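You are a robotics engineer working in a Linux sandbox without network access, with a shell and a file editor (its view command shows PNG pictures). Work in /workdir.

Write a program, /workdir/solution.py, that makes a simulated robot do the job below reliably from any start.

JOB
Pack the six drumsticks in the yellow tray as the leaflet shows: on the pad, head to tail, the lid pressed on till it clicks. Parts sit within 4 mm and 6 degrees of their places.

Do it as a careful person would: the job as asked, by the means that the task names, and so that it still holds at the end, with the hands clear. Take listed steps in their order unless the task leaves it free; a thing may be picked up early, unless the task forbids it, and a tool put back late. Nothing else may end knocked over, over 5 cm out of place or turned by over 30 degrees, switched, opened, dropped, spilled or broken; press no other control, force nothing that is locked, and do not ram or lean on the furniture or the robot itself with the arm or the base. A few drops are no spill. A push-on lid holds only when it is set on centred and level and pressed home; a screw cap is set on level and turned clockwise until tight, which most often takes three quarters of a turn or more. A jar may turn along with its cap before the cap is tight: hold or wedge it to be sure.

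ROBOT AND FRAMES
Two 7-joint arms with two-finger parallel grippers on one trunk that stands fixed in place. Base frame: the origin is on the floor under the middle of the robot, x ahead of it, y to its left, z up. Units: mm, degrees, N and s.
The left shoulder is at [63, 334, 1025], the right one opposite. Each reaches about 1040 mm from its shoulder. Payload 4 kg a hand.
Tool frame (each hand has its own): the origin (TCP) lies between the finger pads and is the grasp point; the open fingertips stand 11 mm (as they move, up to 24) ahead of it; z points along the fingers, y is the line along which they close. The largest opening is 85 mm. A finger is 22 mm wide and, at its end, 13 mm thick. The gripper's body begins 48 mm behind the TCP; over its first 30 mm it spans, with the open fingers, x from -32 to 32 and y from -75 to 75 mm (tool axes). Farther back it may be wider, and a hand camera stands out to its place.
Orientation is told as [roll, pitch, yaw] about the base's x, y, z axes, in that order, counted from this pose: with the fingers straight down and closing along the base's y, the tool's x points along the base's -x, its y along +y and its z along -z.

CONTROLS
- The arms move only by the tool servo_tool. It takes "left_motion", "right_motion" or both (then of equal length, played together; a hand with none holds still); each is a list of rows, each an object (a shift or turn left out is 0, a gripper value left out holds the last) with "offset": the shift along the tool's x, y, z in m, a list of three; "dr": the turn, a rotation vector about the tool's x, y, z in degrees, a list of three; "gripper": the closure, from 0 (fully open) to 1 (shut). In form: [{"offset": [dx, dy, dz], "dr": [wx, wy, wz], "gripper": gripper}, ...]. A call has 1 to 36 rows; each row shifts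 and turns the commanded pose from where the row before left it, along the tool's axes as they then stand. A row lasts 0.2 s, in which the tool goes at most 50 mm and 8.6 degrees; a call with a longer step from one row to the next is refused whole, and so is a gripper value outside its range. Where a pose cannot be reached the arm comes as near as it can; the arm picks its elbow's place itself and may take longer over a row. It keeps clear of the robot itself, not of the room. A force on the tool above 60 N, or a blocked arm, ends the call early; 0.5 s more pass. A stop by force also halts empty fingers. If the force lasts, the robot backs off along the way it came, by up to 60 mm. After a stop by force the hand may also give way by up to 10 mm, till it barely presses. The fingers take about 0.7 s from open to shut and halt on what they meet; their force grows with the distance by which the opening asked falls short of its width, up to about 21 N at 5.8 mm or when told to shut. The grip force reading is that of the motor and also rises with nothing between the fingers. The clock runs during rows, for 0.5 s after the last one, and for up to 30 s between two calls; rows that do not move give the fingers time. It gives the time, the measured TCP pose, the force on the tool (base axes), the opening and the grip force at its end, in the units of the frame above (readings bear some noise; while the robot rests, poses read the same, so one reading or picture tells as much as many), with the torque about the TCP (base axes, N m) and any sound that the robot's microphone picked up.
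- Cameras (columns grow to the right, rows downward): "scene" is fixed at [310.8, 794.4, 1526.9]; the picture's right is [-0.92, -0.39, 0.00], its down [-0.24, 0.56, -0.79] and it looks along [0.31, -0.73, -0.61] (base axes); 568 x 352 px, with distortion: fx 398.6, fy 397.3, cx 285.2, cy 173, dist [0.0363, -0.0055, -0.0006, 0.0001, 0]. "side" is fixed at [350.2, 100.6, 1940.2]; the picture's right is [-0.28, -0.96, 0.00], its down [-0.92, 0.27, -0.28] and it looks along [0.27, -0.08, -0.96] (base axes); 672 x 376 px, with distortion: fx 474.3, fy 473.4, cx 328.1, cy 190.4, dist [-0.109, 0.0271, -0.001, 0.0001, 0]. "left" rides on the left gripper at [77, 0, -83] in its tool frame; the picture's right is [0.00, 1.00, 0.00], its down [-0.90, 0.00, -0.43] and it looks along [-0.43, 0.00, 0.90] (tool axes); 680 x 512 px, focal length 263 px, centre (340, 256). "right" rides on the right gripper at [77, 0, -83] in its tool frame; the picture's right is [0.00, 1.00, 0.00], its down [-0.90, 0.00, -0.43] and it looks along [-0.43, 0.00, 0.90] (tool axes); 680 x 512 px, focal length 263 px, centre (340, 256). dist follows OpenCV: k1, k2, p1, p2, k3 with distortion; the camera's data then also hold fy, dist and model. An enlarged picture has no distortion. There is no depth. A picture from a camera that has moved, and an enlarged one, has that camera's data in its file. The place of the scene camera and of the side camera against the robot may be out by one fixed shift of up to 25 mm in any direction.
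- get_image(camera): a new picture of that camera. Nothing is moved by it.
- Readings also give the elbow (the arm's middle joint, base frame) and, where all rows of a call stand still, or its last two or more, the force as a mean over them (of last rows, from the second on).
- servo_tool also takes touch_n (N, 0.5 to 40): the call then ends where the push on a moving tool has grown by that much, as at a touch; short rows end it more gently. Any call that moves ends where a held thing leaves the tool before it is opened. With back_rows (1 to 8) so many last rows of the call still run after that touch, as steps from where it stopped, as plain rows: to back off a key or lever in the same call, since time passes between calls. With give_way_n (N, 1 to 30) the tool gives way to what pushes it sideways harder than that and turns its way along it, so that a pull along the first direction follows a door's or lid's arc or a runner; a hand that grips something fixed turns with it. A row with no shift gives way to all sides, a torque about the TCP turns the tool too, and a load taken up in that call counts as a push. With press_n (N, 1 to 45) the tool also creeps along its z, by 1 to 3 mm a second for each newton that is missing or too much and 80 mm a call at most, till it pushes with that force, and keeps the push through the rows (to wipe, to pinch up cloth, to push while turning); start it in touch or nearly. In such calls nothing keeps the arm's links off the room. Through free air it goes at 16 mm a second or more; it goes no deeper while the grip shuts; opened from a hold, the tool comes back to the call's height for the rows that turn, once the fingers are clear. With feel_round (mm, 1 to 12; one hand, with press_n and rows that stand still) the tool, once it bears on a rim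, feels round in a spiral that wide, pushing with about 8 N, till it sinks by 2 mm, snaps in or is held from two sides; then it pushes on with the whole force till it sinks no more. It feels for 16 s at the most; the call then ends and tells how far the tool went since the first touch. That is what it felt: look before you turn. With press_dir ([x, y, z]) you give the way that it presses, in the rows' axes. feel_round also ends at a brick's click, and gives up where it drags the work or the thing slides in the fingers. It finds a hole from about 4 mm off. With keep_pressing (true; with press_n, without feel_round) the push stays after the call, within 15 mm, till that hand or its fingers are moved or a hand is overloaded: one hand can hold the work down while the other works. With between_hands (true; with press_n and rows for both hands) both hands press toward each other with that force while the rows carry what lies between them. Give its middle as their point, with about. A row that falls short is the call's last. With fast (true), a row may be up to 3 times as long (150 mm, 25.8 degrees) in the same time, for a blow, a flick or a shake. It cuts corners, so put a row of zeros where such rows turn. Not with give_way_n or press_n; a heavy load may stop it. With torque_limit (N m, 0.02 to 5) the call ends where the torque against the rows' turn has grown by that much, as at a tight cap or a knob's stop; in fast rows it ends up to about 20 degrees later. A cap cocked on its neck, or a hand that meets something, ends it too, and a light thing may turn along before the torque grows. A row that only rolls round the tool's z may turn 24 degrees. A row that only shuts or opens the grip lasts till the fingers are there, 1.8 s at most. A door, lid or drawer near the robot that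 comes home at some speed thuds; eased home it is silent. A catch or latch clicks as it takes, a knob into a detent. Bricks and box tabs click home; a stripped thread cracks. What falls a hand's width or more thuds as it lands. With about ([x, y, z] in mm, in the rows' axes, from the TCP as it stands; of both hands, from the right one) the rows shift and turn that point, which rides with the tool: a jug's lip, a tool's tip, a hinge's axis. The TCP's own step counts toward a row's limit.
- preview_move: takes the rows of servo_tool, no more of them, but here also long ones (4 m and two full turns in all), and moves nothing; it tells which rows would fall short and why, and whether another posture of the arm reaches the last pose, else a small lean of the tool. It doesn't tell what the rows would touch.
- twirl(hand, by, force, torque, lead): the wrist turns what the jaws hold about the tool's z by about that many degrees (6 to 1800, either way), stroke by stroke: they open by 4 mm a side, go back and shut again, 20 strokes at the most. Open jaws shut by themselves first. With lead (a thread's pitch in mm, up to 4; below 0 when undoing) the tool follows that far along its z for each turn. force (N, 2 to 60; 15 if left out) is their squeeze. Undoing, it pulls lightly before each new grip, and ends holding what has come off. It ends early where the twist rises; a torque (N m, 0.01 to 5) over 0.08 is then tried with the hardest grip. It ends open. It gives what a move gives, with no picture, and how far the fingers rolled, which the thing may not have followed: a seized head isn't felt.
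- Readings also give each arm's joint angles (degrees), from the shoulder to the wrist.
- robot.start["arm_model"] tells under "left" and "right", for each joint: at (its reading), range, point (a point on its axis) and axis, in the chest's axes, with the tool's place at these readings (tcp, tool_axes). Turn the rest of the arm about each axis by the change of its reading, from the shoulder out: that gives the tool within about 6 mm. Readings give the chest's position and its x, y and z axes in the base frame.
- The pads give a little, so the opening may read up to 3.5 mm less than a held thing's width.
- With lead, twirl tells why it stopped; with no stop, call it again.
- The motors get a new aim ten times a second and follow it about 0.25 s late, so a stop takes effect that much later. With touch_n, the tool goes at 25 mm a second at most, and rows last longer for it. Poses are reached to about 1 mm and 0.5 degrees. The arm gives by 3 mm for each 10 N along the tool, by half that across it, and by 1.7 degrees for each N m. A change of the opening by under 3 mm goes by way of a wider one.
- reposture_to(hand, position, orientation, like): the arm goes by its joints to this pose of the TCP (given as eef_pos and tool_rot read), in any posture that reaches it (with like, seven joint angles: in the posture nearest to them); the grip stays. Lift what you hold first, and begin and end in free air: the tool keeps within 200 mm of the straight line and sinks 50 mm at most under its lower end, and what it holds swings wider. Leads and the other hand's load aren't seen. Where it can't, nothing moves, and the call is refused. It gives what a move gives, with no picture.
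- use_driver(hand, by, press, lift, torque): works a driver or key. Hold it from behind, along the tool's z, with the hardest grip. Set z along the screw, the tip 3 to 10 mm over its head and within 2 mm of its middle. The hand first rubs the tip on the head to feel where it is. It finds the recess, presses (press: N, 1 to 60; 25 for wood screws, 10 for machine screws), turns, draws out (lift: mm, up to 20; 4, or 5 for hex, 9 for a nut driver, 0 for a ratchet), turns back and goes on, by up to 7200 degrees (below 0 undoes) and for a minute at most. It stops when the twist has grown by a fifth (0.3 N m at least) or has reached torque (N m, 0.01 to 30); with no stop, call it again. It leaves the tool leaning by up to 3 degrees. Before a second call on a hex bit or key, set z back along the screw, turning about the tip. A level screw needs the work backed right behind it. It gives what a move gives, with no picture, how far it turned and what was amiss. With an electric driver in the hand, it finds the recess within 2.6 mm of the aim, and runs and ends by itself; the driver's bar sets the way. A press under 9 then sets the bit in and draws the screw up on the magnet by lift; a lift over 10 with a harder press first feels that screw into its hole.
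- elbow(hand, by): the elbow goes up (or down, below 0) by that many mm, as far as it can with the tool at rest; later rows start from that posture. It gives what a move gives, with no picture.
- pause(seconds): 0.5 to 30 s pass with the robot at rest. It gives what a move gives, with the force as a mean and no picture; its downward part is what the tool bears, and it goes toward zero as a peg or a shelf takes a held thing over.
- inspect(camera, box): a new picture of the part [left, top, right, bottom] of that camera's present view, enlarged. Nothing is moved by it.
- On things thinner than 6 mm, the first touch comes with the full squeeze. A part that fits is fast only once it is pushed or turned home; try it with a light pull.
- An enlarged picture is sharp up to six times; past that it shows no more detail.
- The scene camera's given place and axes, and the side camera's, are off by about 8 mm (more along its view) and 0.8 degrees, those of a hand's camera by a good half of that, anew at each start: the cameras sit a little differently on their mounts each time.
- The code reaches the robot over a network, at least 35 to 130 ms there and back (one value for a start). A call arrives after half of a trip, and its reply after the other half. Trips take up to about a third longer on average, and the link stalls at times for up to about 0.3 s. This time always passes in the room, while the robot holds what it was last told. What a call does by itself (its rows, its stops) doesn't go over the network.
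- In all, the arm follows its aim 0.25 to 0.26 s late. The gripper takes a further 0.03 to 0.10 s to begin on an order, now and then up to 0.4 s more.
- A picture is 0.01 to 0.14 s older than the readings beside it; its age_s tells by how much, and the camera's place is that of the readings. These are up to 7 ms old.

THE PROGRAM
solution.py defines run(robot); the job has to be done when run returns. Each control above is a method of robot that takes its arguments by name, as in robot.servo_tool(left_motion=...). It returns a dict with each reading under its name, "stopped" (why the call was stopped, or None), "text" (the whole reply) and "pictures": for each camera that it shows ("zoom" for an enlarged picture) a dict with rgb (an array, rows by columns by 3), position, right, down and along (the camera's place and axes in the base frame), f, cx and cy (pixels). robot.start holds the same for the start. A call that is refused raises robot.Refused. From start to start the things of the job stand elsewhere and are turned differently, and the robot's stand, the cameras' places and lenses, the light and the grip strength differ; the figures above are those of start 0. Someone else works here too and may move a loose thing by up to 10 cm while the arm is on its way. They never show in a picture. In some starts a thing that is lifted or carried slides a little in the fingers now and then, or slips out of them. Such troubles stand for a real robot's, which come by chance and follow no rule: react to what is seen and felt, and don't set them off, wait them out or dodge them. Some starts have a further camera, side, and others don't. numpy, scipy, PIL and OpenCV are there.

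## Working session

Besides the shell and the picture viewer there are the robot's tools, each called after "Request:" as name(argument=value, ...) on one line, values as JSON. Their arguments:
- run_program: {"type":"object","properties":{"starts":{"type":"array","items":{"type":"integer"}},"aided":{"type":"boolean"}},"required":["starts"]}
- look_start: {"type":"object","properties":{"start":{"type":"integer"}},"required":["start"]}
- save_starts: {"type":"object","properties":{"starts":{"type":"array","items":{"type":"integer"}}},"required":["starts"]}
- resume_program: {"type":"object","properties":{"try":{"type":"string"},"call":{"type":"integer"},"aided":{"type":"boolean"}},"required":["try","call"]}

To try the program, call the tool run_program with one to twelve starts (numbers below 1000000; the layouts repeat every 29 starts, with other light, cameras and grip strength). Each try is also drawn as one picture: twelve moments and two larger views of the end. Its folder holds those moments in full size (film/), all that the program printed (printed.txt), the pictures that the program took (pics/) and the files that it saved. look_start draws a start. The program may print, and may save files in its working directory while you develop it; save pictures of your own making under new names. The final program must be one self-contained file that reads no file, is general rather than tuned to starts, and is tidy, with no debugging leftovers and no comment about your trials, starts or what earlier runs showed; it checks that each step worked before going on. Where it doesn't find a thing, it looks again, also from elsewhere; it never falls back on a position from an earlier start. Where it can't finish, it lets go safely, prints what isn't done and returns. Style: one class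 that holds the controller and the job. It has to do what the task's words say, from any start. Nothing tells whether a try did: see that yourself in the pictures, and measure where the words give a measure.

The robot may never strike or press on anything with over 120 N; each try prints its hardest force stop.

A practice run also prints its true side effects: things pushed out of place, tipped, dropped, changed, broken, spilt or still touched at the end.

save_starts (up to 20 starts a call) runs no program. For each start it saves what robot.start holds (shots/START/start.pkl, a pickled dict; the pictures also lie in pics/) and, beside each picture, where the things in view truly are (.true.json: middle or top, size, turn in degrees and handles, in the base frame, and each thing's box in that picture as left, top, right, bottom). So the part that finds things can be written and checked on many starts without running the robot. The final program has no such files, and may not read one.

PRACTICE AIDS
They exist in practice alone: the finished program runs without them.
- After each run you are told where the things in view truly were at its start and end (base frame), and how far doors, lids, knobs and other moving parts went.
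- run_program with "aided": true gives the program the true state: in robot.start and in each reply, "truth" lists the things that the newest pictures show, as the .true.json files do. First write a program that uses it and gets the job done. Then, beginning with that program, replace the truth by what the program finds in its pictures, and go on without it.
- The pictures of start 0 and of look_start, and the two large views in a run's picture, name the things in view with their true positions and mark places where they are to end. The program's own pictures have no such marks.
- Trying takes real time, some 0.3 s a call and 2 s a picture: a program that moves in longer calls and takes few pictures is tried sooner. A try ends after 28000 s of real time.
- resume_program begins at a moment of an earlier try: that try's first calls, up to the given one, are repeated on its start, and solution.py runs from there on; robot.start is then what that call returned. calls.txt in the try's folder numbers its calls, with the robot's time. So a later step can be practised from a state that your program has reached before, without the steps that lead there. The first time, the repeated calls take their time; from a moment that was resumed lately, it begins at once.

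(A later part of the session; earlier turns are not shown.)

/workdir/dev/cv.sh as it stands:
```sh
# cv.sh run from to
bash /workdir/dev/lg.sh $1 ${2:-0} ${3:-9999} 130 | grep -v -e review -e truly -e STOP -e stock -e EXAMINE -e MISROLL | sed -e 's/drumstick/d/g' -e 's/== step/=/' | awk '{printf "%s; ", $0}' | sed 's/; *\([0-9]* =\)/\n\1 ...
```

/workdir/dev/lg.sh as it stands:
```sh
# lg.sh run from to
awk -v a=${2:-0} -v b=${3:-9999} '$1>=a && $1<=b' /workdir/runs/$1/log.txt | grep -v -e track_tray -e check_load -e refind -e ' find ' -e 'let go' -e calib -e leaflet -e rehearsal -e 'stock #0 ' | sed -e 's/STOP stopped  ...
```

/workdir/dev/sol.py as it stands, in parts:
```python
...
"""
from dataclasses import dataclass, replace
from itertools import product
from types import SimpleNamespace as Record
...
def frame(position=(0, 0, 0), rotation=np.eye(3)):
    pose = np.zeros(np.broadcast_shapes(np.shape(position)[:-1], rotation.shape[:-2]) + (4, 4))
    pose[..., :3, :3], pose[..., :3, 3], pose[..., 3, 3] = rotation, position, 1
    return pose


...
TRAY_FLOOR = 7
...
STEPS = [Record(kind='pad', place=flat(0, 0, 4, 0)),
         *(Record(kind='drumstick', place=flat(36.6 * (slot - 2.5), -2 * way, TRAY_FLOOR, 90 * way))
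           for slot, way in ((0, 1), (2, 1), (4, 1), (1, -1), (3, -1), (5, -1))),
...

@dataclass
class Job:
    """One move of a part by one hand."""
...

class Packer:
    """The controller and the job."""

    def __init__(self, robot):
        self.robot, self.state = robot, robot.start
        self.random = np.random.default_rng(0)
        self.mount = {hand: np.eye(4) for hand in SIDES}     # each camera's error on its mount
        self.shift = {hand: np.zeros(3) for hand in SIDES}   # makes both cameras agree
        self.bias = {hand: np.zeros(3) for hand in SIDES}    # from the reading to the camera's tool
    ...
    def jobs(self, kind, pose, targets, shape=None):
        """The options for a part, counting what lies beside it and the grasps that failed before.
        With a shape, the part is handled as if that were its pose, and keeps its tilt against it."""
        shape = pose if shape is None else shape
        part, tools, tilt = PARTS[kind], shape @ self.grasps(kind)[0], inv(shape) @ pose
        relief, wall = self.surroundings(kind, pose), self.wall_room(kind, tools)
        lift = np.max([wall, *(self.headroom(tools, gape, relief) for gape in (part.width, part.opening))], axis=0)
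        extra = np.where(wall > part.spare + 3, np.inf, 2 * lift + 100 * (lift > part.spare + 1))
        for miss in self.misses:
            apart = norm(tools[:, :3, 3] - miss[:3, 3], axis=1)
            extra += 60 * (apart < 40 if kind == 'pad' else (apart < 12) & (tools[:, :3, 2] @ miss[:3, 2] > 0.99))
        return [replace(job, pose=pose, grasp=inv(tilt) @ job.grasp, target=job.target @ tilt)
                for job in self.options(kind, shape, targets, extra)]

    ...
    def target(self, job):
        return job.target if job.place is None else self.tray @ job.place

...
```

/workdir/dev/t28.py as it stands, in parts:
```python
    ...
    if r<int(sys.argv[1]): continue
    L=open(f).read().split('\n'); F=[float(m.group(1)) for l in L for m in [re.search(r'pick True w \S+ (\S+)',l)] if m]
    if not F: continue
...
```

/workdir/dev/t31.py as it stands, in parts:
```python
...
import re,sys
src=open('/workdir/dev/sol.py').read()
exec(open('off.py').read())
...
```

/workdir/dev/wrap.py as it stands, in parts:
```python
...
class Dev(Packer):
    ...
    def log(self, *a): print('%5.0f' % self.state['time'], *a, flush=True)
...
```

Request:
run_program(starts=[1,2,4,6,7,8,10,16], aided=true)

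```text
start 1: the program ran to its end; ended at 794 s after 545 calls; force stops 0; side effects: none; picture: runs/023_start1/film.png
truly, at the start (base frame, mm): yellow meat tray middle [630.0, 102.0, 855.0], turned 119.0 degrees; white soaker pad middle [557.0, 425.0, 859.0], turned -90.0 degrees; chicken drumstick middle [592.0, -414.0, 858.0], turned -33.0 degrees; chicken drumstick middle [574.0, -195.0, 862.0], turned -12.0 degrees; chicken drumstick middle [578.0, -282.0, 862.0], turned 176.0 degrees; chicken drumstick middle [710.0, -109.0, 862.0], turned -174.0 degrees; chicken drumstick middle [708.0, -197.0, 862.0], turned 9.0 degrees; chicken drumstick middle [709.0, -284.0, 862.0], turned -6.0 degrees; clear pack lid middle [692.0, 425.0, 867.0], turned -90.0 degrees; blue parts tray middle [642.0, 425.0, 849.0], turned -90.0 degrees
truly, at the end (base frame, mm): yellow meat tray middle [623.0, 105.0, 855.0], turned 121.0 degrees; white soaker pad middle [625.0, 103.0, 845.0], turned -60.0 degrees; chicken drumstick middle [576.0, 183.0, 865.0], turned 31.0 degrees; chicken drumstick middle [632.0, 90.0, 865.0], turned -150.0 degrees; chicken drumstick middle [613.0, 120.0, 865.0], turned 31.0 degrees; chicken drumstick middle [670.0, 26.0, 865.0], turned -148.0 degrees; chicken drumstick middle [648.0, 57.0, 865.0], turned 31.0 degrees; chicken drumstick middle [596.0, 153.0, 865.0], turned -149.0 degrees; clear pack lid middle [623.0, 105.0, 887.0], turned 120.0 degrees; blue parts tray middle [642.0, 425.0, 849.0], turned -90.0 degrees; steel chicken tray middle [642.0, -195.0, 846.0], turned -90.0 degrees
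== step 19 left the tool 2 INJECTED 3 ASIDE 6 SEEK 4 pick False 1 failed 8 EXAMINE 10 | Six drumsticks are packed on the pad and the lid has clicked. real 820

start 2: the program ran to its end; ended at 449 s after 297 calls; force stops 0; side effects: none; picture: runs/023_start2/film.png
truly, at the start (base frame, mm): yellow meat tray middle [718.0, 96.0, 855.0], turned 85.0 degrees; white soaker pad middle [607.0, 375.0, 859.0], turned -90.0 degrees; chicken drumstick middle [626.0, -157.0, 862.0], turned 7.0 degrees; chicken drumstick middle [624.0, -245.0, 862.0], turned -12.0 degrees; chicken drumstick middle [628.0, -332.0, 862.0], turned 176.0 degrees; chicken drumstick middle [760.0, -159.0, 862.0], turned -174.0 degrees; chicken drumstick middle [758.0, -247.0, 862.0], turned 9.0 degrees; chicken drumstick middle [759.0, -423.0, 858.0], turned 15.0 degrees; clear pack lid middle [742.0, 375.0, 867.0], turned -90.0 degrees; steel chicken tray middle [692.0, -245.0, 846.0], turned -90.0 degrees
truly, at the end (base frame, mm): yellow meat tray middle [718.0, 97.0, 855.0], turned 85.0 degrees; white soaker pad middle [717.0, 97.0, 845.0], turned -95.0 degrees; chicken drumstick middle [724.0, 188.0, 865.0], turned -5.0 degrees; chicken drumstick middle [718.0, 79.0, 865.0], turned 175.0 degrees; chicken drumstick middle [710.0, 7.0, 865.0], turned 176.0 degrees; chicken drumstick middle [724.0, 151.0, 865.0], turned 175.0 degrees; chicken drumstick middle [717.0, 118.0, 865.0], turned -6.0 degrees; chicken drumstick middle [711.0, 44.0, 865.0], turned -6.0 degrees; clear pack lid middle [718.0, 97.0, 887.0], turned -95.0 degrees; blue parts tray middle [692.0, 375.0, 849.0], turned -90.0 degrees; steel chicken tray middle [692.0, -245.0, 846.0], turned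 -90.0 degrees
truly, parts that move: bucket handle turns from 93 (shut) to -93 (open) degrees: 93 at the start, 93 to 93 on the way, 93 at the end
== step 10 left the tool 1 INJECTED 1 SEEK 2 failed 3 EXAMINE 2 | Six drumsticks are packed on the pad and the lid has clicked. real 472

start 4: the program ran to its end; ended at 1058 s after 775 calls; force stops 0; side effects: none; picture: runs/023_start4/film.png
truly, at the start (base frame, mm): yellow meat tray middle [573.0, -17.0, 855.0], turned -91.0 degrees; white soaker pad middle [553.0, 313.0, 859.0], turned -88.0 degrees; chicken drumstick middle [576.0, -207.0, 862.0], turned 7.0 degrees; chicken drumstick middle [574.0, -295.0, 862.0], turned -12.0 degrees; chicken drumstick middle [578.0, -382.0, 862.0], turned 176.0 degrees; chicken drumstick middle [710.0, -209.0, 862.0], turned -174.0 degrees; chicken drumstick middle [708.0, -297.0, 862.0], turned 9.0 degrees; chicken drumstick middle [709.0, -384.0, 862.0], turned -6.0 degrees; clear pack lid middle [687.0, 317.0, 867.0], turned -88.0 degrees; steel chicken tray middle [642.0, -295.0, 846.0], turned -90.0 degrees; blue parts tray middle [637.0, 316.0, 849.0], turned -88.0 degrees
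truly, at the end (base frame, mm): yellow meat tray middle [573.0, -18.0, 855.0], turned -92.0 degrees; white soaker pad middle [574.0, -17.0, 845.0], turned -91.0 degrees; chicken drumstick middle [576.0, 37.0, 865.0], turned 178.0 degrees; chicken drumstick middle [569.0, -72.0, 865.0], turned -1.0 degrees; chicken drumstick middle [574.0, -38.0, 865.0], turned -180.0 degrees; chicken drumstick middle [571.0, -109.0, 865.0], turned 178.0 degrees; chicken drumstick middle [575.0, 1.0, 865.0], turned -2.0 degrees; chicken drumstick middle [576.0, 74.0, 865.0], turned -2.0 degrees; clear pack lid middle [573.0, -18.0, 887.0], turned 88.0 degrees; blue parts tray middle [637.0, 316.0, 849.0], turned -88.0 degrees; steel chicken tray middle [642.0, -295.0, 846.0], turned -90.0 degrees
== step 28 INJECTED 6 ASIDE 10 SEEK 8 pick False 2 failed 12 EXAMINE 16 | Six drumsticks are packed on the pad and the lid has clicked. real 1057

start 6: the program ran to its end; ended at 967 s after 659 calls; force stops 0; side effects: none; picture: runs/023_start6/film.png
truly, at the start (base frame, mm): yellow meat tray middle [591.0, 130.0, 855.0], turned 168.0 degrees; white soaker pad middle [557.0, 425.0, 859.0], turned -90.0 degrees; chicken drumstick middle [576.0, -107.0, 862.0], turned 7.0 degrees; chicken drumstick middle [574.0, -195.0, 862.0], turned -12.0 degrees; chicken drumstick middle [578.0, -282.0, 862.0], turned 176.0 degrees; chicken drumstick middle [711.0, -192.0, 862.0], turned -81.0 degrees; chicken drumstick middle [630.0, -15.0, 858.0], turned 173.0 degrees; chicken drumstick middle [596.0, -403.0, 858.0], turned -17.0 degrees; clear pack lid middle [692.0, 425.0, 867.0], turned -90.0 degrees; steel chicken tray middle [642.0, -195.0, 846.0], turned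 -90.0 degrees; blue parts tray middle [642.0, 425.0, 849.0], turned -90.0 degrees
truly, at the end (base frame, mm): yellow meat tray middle [592.0, 129.0, 855.0], turned 168.0 degrees; white soaker pad middle [589.0, 131.0, 845.0], turned -12.0 degrees; chicken drumstick middle [681.0, 111.0, 865.0], turned -102.0 degrees; chicken drumstick middle [537.0, 142.0, 865.0], turned -102.0 degrees; chicken drumstick middle [645.0, 118.0, 865.0], turned 78.0 degrees; chicken drumstick middle [573.0, 132.0, 865.0], turned 78.0 degrees; chicken drumstick middle [610.0, 127.0, 865.0], turned -102.0 degrees; chicken drumstick middle [502.0, 146.0, 865.0], turned 78.0 degrees; clear pack lid middle [592.0, 129.0, 887.0], turned 168.0 degrees; blue parts tray middle [642.0, 425.0, 849.0], turned -90.0 degrees; steel chicken tray middle [642.0, -195.0, 846.0], turned -90.0 degrees
== step 24 INJECTED 6 ASIDE 5 SEEK 8 pick False 1 failed 13 EXAMINE 13 | Six drumsticks are packed on the pad and the lid has clicked. real 976

start 7: the program ran to its end; ended at 719 s after 471 calls; force stops 0; side effects: none; picture: runs/023_start7/film.png
truly, at the start (base frame, mm): yellow meat tray middle [596.0, 95.0, 855.0], turned -2.0 degrees; white soaker pad middle [557.0, 475.0, 859.0], turned -90.0 degrees; chicken drumstick middle [568.0, -109.0, 862.0], turned -55.0 degrees; chicken drumstick middle [558.0, -353.0, 858.0], turned 175.0 degrees; chicken drumstick middle [578.0, -232.0, 862.0], turned 176.0 degrees; chicken drumstick middle [710.0, -59.0, 862.0], turned -174.0 degrees; chicken drumstick middle [716.0, -161.0, 862.0], turned -5.0 degrees; chicken drumstick middle [709.0, -234.0, 862.0], turned -6.0 degrees; clear pack lid middle [692.0, 475.0,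 867.0], turned -90.0 degrees; steel chicken tray middle [642.0, -145.0, 846.0], turned -90.0 degrees
truly, at the end (base frame, mm): yellow meat tray middle [597.0, 95.0, 855.0], turned -2.0 degrees; white soaker pad middle [597.0, 95.0, 845.0], turned 179.0 degrees; chicken drumstick middle [615.0, 96.0, 865.0], turned -92.0 degrees; chicken drumstick middle [579.0, 96.0, 865.0], turned 88.0 degrees; chicken drumstick middle [506.0, 98.0, 865.0], turned 89.0 degrees; chicken drumstick middle [543.0, 98.0, 865.0], turned -92.0 degrees; chicken drumstick middle [689.0, 96.0, 865.0], turned -92.0 degrees; chicken drumstick middle [653.0, 92.0, 865.0], turned 89.0 degrees; clear pack lid middle [597.0, 95.0, 887.0], turned -2.0 degrees; blue parts tray middle [642.0, 475.0, 849.0], turned -90.0 degrees; steel chicken tray middle [642.0, -145.0, 846.0], turned -90.0 degrees
== step 16 left the tool 2 INJECTED 3 ASIDE 4 SEEK 4 failed 8 EXAMINE 8 | Six drumsticks are packed on the pad and the lid has clicked. real 743

start 8: the program ran to its end; ended at 939 s after 609 calls; force stops 0; side effects: none; picture: runs/023_start8/film.png
truly, at the start (base frame, mm): yellow meat tray middle [656.0, 5.0, 855.0], turned 3.0 degrees; white soaker pad middle [607.0, 375.0, 859.0], turned -90.0 degrees; chicken drumstick middle [626.0, -157.0, 862.0], turned 7.0 degrees; chicken drumstick middle [624.0, -245.0, 862.0], turned -12.0 degrees; chicken drumstick middle [628.0, -332.0, 862.0], turned 176.0 degrees; chicken drumstick middle [760.0, -159.0, 862.0], turned -174.0 degrees; chicken drumstick middle [758.0, -247.0, 862.0], turned 9.0 degrees; chicken drumstick middle [759.0, -334.0, 862.0], turned -6.0 degrees; clear pack lid middle [742.0, 375.0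, 867.0], turned -90.0 degrees; steel chicken tray middle [692.0, -245.0, 846.0], turned -90.0 degrees
truly, at the end (base frame, mm): yellow meat tray middle [659.0, 5.0, 855.0], turned 3.0 degrees; white soaker pad middle [659.0, 5.0, 845.0], turned -177.0 degrees; chicken drumstick middle [748.0, 11.0, 865.0], turned -86.0 degrees; chicken drumstick middle [714.0, 6.0, 865.0], turned 91.0 degrees; chicken drumstick middle [568.0, 0.0, 865.0], turned 97.0 degrees; chicken drumstick middle [677.0, 6.0, 865.0], turned -87.0 degrees; chicken drumstick middle [640.0, 1.0, 865.0], turned 94.0 degrees; chicken drumstick middle [605.0, 2.0, 865.0], turned -88.0 degrees; clear pack lid middle [659.0, 5.0, 887.0], turned 3.0 degrees; blue parts tray middle [692.0, 375.0, 849.0], turned -90.0 degrees; steel chicken tray middle [692.0, -245.0, 846.0], turned -90.0 degrees
== step 22 left the tool 1 INJECTED 5 ASIDE 7 SEEK 7 pick False 1 failed 10 EXAMINE 11 | Six drumsticks are packed on the pad and the lid has clicked. real 950

start 10: the program ran to its end; ended at 1272 s after 888 calls; force stops 0; side effects: none; picture: runs/023_start10/film.png
truly, at the start (base frame, mm): yellow meat tray middle [615.0, 46.0, 855.0], turned -149.0 degrees; white soaker pad middle [564.0, 410.0, 859.0], turned -86.0 degrees; chicken drumstick middle [576.0, -157.0, 862.0], turned 7.0 degrees; chicken drumstick middle [567.0, -259.0, 862.0], turned -177.0 degrees; chicken drumstick middle [578.0, -332.0, 862.0], turned 176.0 degrees; chicken drumstick middle [710.0, -159.0, 862.0], turned -174.0 degrees; chicken drumstick middle [708.0, -247.0, 862.0], turned 9.0 degrees; chicken drumstick middle [709.0, -334.0, 862.0], turned -6.0 degrees; clear pack lid middle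 [698.0, 419.0, 867.0], turned -86.0 degrees; steel chicken tray middle [642.0, -245.0, 846.0], turned -90.0 degrees; blue parts tray middle [648.0, 416.0, 849.0], turned -86.0 degrees
truly, at the end (base frame, mm): yellow meat tray middle [614.0, 46.0, 855.0], turned -149.0 degrees; white soaker pad middle [615.0, 46.0, 845.0], turned -149.0 degrees; chicken drumstick middle [692.0, 93.0, 865.0], turned -59.0 degrees; chicken drumstick middle [567.0, 18.0, 865.0], turned -59.0 degrees; chicken drumstick middle [630.0, 55.0, 865.0], turned -59.0 degrees; chicken drumstick middle [661.0, 74.0, 865.0], turned 121.0 degrees; chicken drumstick middle [537.0, -5.0, 865.0], turned 124.0 degrees; chicken drumstick middle [598.0, 36.0, 865.0], turned 122.0 degrees; clear pack lid middle [614.0, 46.0, 887.0], turned 31.0 degrees; blue parts tray middle [648.0, 416.0, 849.0], turned -86.0 degrees; steel chicken tray middle [642.0, -245.0, 846.0], turned -90.0 degrees
== step 32 left the tool 3 INJECTED 6 SLIDE 2 ASIDE 11 SEEK 11 pick False 2 failed 13 EXAMINE 19 | Six drumsticks are packed on the pad and the lid has clicked. real 1262

start 16: the program ran to its end; ended at 556 s after 400 calls; force stops 0; side effects: none; picture: runs/023_start16/film.png
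truly, at the start (base frame, mm): yellow meat tray middle [641.0, 58.0, 855.0], turned -74.0 degrees; white soaker pad middle [607.0, 375.0, 859.0], turned -90.0 degrees; chicken drumstick middle [626.0, -157.0, 862.0], turned 7.0 degrees; chicken drumstick middle [624.0, -245.0, 862.0], turned -12.0 degrees; chicken drumstick middle [760.0, -415.0, 858.0], turned -2.0 degrees; chicken drumstick middle [760.0, -159.0, 862.0], turned -174.0 degrees; chicken drumstick middle [758.0, -247.0, 862.0], turned 9.0 degrees; chicken drumstick middle [759.0, -334.0, 862.0], turned -6.0 degrees; clear pack lid middle [742.0, 375.0, 867.0], turned -90.0 degrees; blue parts tray middle [692.0, 375.0, 849.0], turned -90.0 degrees; steel chicken tray middle [692.0, -245.0, 846.0], turned -90.0 degrees
truly, at the end (base frame, mm): yellow meat tray middle [641.0, 58.0, 855.0], turned -74.0 degrees; white soaker pad middle [640.0, 57.0, 845.0], turned -74.0 degrees; chicken drumstick middle [647.0, 42.0, 865.0], turned -165.0 degrees; chicken drumstick middle [667.0, -31.0, 865.0], turned -163.0 degrees; chicken drumstick middle [615.0, 145.0, 865.0], turned 16.0 degrees; chicken drumstick middle [626.0, 112.0, 865.0], turned -165.0 degrees; chicken drumstick middle [634.0, 74.0, 865.0], turned 16.0 degrees; chicken drumstick middle [654.0, 5.0, 865.0], turned 16.0 degrees; clear pack lid middle [641.0, 58.0, 887.0], turned 106.0 degrees; blue parts tray middle [692.0, 375.0, 849.0], turned -90.0 degrees; steel chicken tray middle [692.0, -245.0, 846.0], turned -90.0 degrees
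== step 14 INJECTED 3 ASIDE 3 SEEK 3 pick False 1 failed 5 EXAMINE 4 | Six drumsticks are packed on the pad and the lid has clicked. real 581
```

```bash
cd /workdir && ls runs/023_start6; for s in 1 2 4 6 7 8 10 16; do grep truly runs/023_start$s/log.txt | tail -1 | sed 's/  */ /g'; done; for s in 4 10 6; do t=$(grep -m1 'step 7' runs/023_start$s/log.txt | awk '{print $1}'); echo "--- $s"; bash dev/cv.sh 023_start$s $t 9999 210 | sed -e 's/pick True/T/' -e 's/pick False w [0-9. ]*/F/' -e 's/ slopes//' -e 's/ at / /' -e 's/right/r/' -e 's/\[ /[/g' -e 's/; *[0-9]* TRAVEL.*//'; done
```

```text
calls.txt
film
film.png
log.txt
meta.pkl
pics
printed.txt
solution.py
 754 truly (-2.4 -2.1 -0.5 -1.0) (1.5 0.9 0.0 1.0) (1.2 -0.3 0.0 -1.0) (-0.4 0.4 0.0 0.0) (-0.4 0.4 0.0 -0.0) (2.5 0.1 0.0 -0.0) (1.9 -0.4 0.0 -0.0)
 412 truly (-0.1 1.0 -0.5 -0.0) (2.1 -1.1 0.0 1.0) (1.4 -0.3 0.0 0.0) (0.7 0.6 0.0 0.0) (-0.4 1.5 0.0 -1.0) (-0.8 2.5 0.0 -1.0) (0.0 -0.3 0.0 -0.0)
 1019 truly (1.0 -1.0 -0.5 0.0) (2.4 0.5 0.0 -1.0) (0.7 1.7 0.0 2.0) (1.0 -0.1 0.0 -1.0) (-1.0 -0.2 0.0 -0.0) (2.7 0.7 0.0 -1.0) (2.4 0.5 0.0 -0.0)
 929 truly (3.1 -0.4 -0.5 -0.0) (1.1 -0.7 0.0 0.0) (0.0 0.7 0.0 0.0) (0.7 -1.6 0.0 0.0) (1.3 0.6 0.0 -0.0) (0.0 0.7 0.0 -0.0) (-0.1 0.1 0.0 -0.0)
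 683 truly (-0.0 0.0 -0.5 -0.0) (1.8 0.5 0.0 1.0) (2.3 0.7 0.0 0.0) (1.0 -1.2 0.0 1.0) (0.9 -0.2 0.0 -0.0) (0.4 -0.3 0.0 -0.0) (-2.2 0.4 0.0 -0.0)
 901 truly (0.0 1.0 -0.5 1.0) (1.2 0.6 0.0 5.0) (-0.3 1.8 0.0 2.0) (2.1 -0.1 0.0 -1.0) (1.1 -0.1 0.0 -0.0) (0.6 -0.2 0.0 1.0) (-1.9 -2.3 0.0 2.0)
 1227 truly (-0.0 0.0 -0.5 -0.0) (-1.5 1.6 0.0 3.0) (1.7 0.6 0.0 1.0) (1.8 0.2 0.0 0.0) (1.3 -0.7 0.0 -0.0) (2.0 -0.8 0.0 -0.0) (1.9 -0.4 0.0 -0.0)
 513 truly (-1.0 0.3 -0.5 0.0) (0.6 1.5 0.0 1.0) (-0.0 -0.0 0.0 -1.0) (1.8 -0.2 0.0 -1.0) (0.8 0.1 0.0 -0.0) (-0.3 -1.0 0.0 -0.0) (1.9 -1.0 0.0 -0.0)
--- 4
 909 = 7 lid left [689 318 845] [-0 1] flip 0 lean [0 0] cost 5 ;  921 T w 46.2 30.9;  923 INJECTED slip lid 5 of 26 [654 257 974]
935 = 7 lid left [672 277 855] [-0 -3] flip 0 lean [2 0] cost 2 ;  949 T w 46.3 30.5;  953 INJECTED slip lid 19 of 23 [578 30 987]
960 = 7 lid left [581 51 875] [-11 4] flip 0 lean [-2 -10] cost 7 ASIDE [688 318 844];  976 T w 46 31.1;  978 INJECTED slip lid 7 of 22 [611 141 984]
983 = 7 lid left [614 88 861] [0 6] flip 0 lean [-2 0] cost 4 ASIDE [688 318 844];  999 T w 46.4 31
1019 = 7 lid left [689 318 844] [0 -0] flip 0 lean [-0 0] cost 0 ;  1033 T w 45.9 30.1;  1050 HEARD snap; 
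--- 10
 1132 = 7 lid left [699 420 844] [-1 2] flip 0 lean [-0 0] cost 2 ;  1149 T w 46.1 27.7;  1156 INJECTED slip lid 32 of 34 [609 62 984]
1163 = 7 lid left [613 85 871] [-7 -12] flip 0 lean [6 -5] cost 15 ASIDE [697 419 844];  1182 T w 46.7 27.8;  1185 INJECTED slip lid 14 of 32 [598 238 996]
1191 = 7 lid left [602 221 870] [-8 -6] flip 0 lean [2 -5] cost 8 ASIDE [697 419 844];  1206 T w 46.1 27.4;  1211 INJECTED slip lid 19 of 20 [693 415 967]
1227 = 7 lid left [677 403 852] [1 -5] flip 0 lean [2 0] cost 4 ;  1245 T w 46 27.9;  1263 HEARD snap; 
--- 6
 823 = 7 lid left [693 425 845] [-0 1] flip 0 lean [-0 -0] cost 5 ;  834 T w 46 34.9;  837 INJECTED slip lid 12 of 15 [610 183 981]
845 = 7 lid left [616 222 867] [5 11] flip 0 lean [-6 -0] cost 12 ASIDE [692 425 844];  859 T w 46.9 35;  862 INJECTED slip lid 14 of 17 [666 395 973]
872 = 7 lid left [660 383 855] [1 2] flip 180 lean [-0 0] cost 1 ;  890 T w 46.2 35.1;  894 INJECTED slip lid 16 of 19 [600 164 983]
899 = 7 lid left [607 183 872] [-3 -11] flip 180 lean [6 0] cost 12 ASIDE [692 425 844];  914 T w 46.7 34.5
929 = 7 lid left [692 425 844] [-0 -0] flip 0 lean [-0 -0] cost 0 ;  947 T w 45.9 34.5;  959 HEARD snap; 
```

```bash
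cd /workdir && cat > dev/t33.py <<'E'
import glob,re,sys,numpy as np,collections
D=collections.defaultdict(list); first=[]
for f in sorted(glob.glob('/workdir/runs/%s_start*/log.txt'%sys.argv[1])):
    n=0
    for l in open(f):
        m=re.search(r'#\d+ (\w+) (\w+) sup (\S+) .* true-err \[(.*?)\] tilt (\d+)',l)
        if m and float(m.group(3))>0.7 and m.group(5)=='0':
            e=np.array(m.group(4).split(),float)
            if abs(e[:3]).max()<6: D[m.group(2),m.group(1)].append(e)
        if ' truly ' in l:
            g=[np.array(x.split()[:4],float) for x in re.findall(r'\((.*?)\)',l)]
            if len(g)>n and len(g)>1 and abs(g[-1]).max()<6: first.append(g[-1])
            n=len(g)
for k in sorted(D): print(k,len(D[k]),np.mean(D[k],0).round(2),np.std(D[k],0).round(2))
print('first placements',len(first),np.mean(first,0).round(2),np.std(first,0).round(2))
E
python dev/t33.py 023
```

```text
('drumstick', 'check_load') 60 [-0.53 -0.04  1.06  0.04  0.35  0.12] [1.32 0.84 0.67 0.17 0.47 0.33]
('drumstick', 'find') 59 [-0.21 -0.07  0.9  -0.21  0.1   0.16] [1.1  1.22 0.87 2.36 0.4  0.29]
('drumstick', 'refind') 197 [-0.38 -0.11  0.63  0.    0.07  0.26] [0.98 0.74 0.56 0.04 0.21 0.24]
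('lid', 'check_load') 10 [ 0.18  0.03  0.08 -0.01  0.03 -0.01] [0.84 1.09 0.67 0.28 0.38 0.24]
('lid', 'find') 9 [-0.58  0.97  0.97  1.2   0.22  0.18] [0.64 1.09 0.55 0.57 0.27 0.17]
('lid', 'refind') 27 [-0.27  0.2   0.75 -0.06  0.06 -0.01] [0.59 0.88 0.37 0.16 0.23 0.19]
('pad', 'check_load') 19 [ 0.36  0.09 -0.33  0.06 -0.02 -0.03] [0.68 0.74 0.4  0.19 0.23 0.3 ]
('pad', 'find') 9 [ 0.09  0.08  0.64 -0.77 -0.31 -0.09] [0.72 1.   0.63 0.54 0.2  0.14]
('pad', 'refind') 18 [ 0.36  0.09  0.18 -0.02 -0.06 -0.03] [0.6  0.78 0.36 0.08 0.14 0.13]
('tray', 'track_tray') 459 [-0.03  0.42 -0.12 -0.    0.    0.07] [0.78 1.04 0.38 0.   0.01 0.31]
first placements 33 [1.15 0.3  0.   0.  ] [1.26 1.12 0.   0.49]
```

```bash
cd /workdir && python - <<'E'
s=open('dev/sol.py').read()
def rep(a,b,n=1):
    global s
    assert s.count(a)==n,(s.count(a),a)
    s=s.replace(a,b)
rep("from dataclasses import dataclass, replace\n","")
a=s.index("@dataclass"); b=s.index("class Packer:")
s=s[:a]+'''def new_job(kind, hand, pose, grasp, target, cost, sliding=None):
    """One move of a part by one hand, from its pose to a target. The grasp is the tool's pose in
    the part's frame. If the part is being packed, place is the target in the tray's frame. If it
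    isn't lifted, it is sliding 'between' or 'under' the fingertips."""
    return Record(kind=kind, hand=hand, pose=pose, grasp=grasp, target=target, cost=cost,
                  sliding=sliding, place=None)


def changed(job, **changes):
    return Record(**{**vars(job), **changes})


'''+s[b:]
s=s.replace("replace(job","changed(job").replace(" Job(","  new_job(".lstrip().join((" ","")) ).replace("[Job(","[new_job(").replace("(Job(","(new_job(")
rep("-2 * way, TRAY_FLOOR","-2.6 * way, TRAY_FLOOR")
open('dev/sol.py','w').write(s)
E
grep -n "Job(\|new_job\|replace" dev/sol.py; awk 'length>105{n++} END{print n}' dev/sol.py; awk 'length>110{print FNR": "$0}' dev/sol.py | wc -l; sed -i 's/replace(job/changed(job/' dev/e*.py; cat dev/sol.py dev/wrap.py > solution.py; cd dev; python t18.py 0 26
```

```text
199:def new_job(kind, hand, pose, grasp, target, cost, sliding=None):
985:            jobs += [new_job(kind, hand, pose, grasps[best], target, totals[best])
1054:            jobs.append(new_job('pad', hand, pose, grasp, target, cost, sliding=way))
35
10
0 foot 780 6 lf0,0 rf0,0 rf0,0 rf0,0 r0,0 r5,0 r10,0 lf0,0 2s
26 foot 830 6 l0,0 l30,5 l0,0 r25,0 l-10,0 rf-15,0 rf-10,0 l0,4 2s
```

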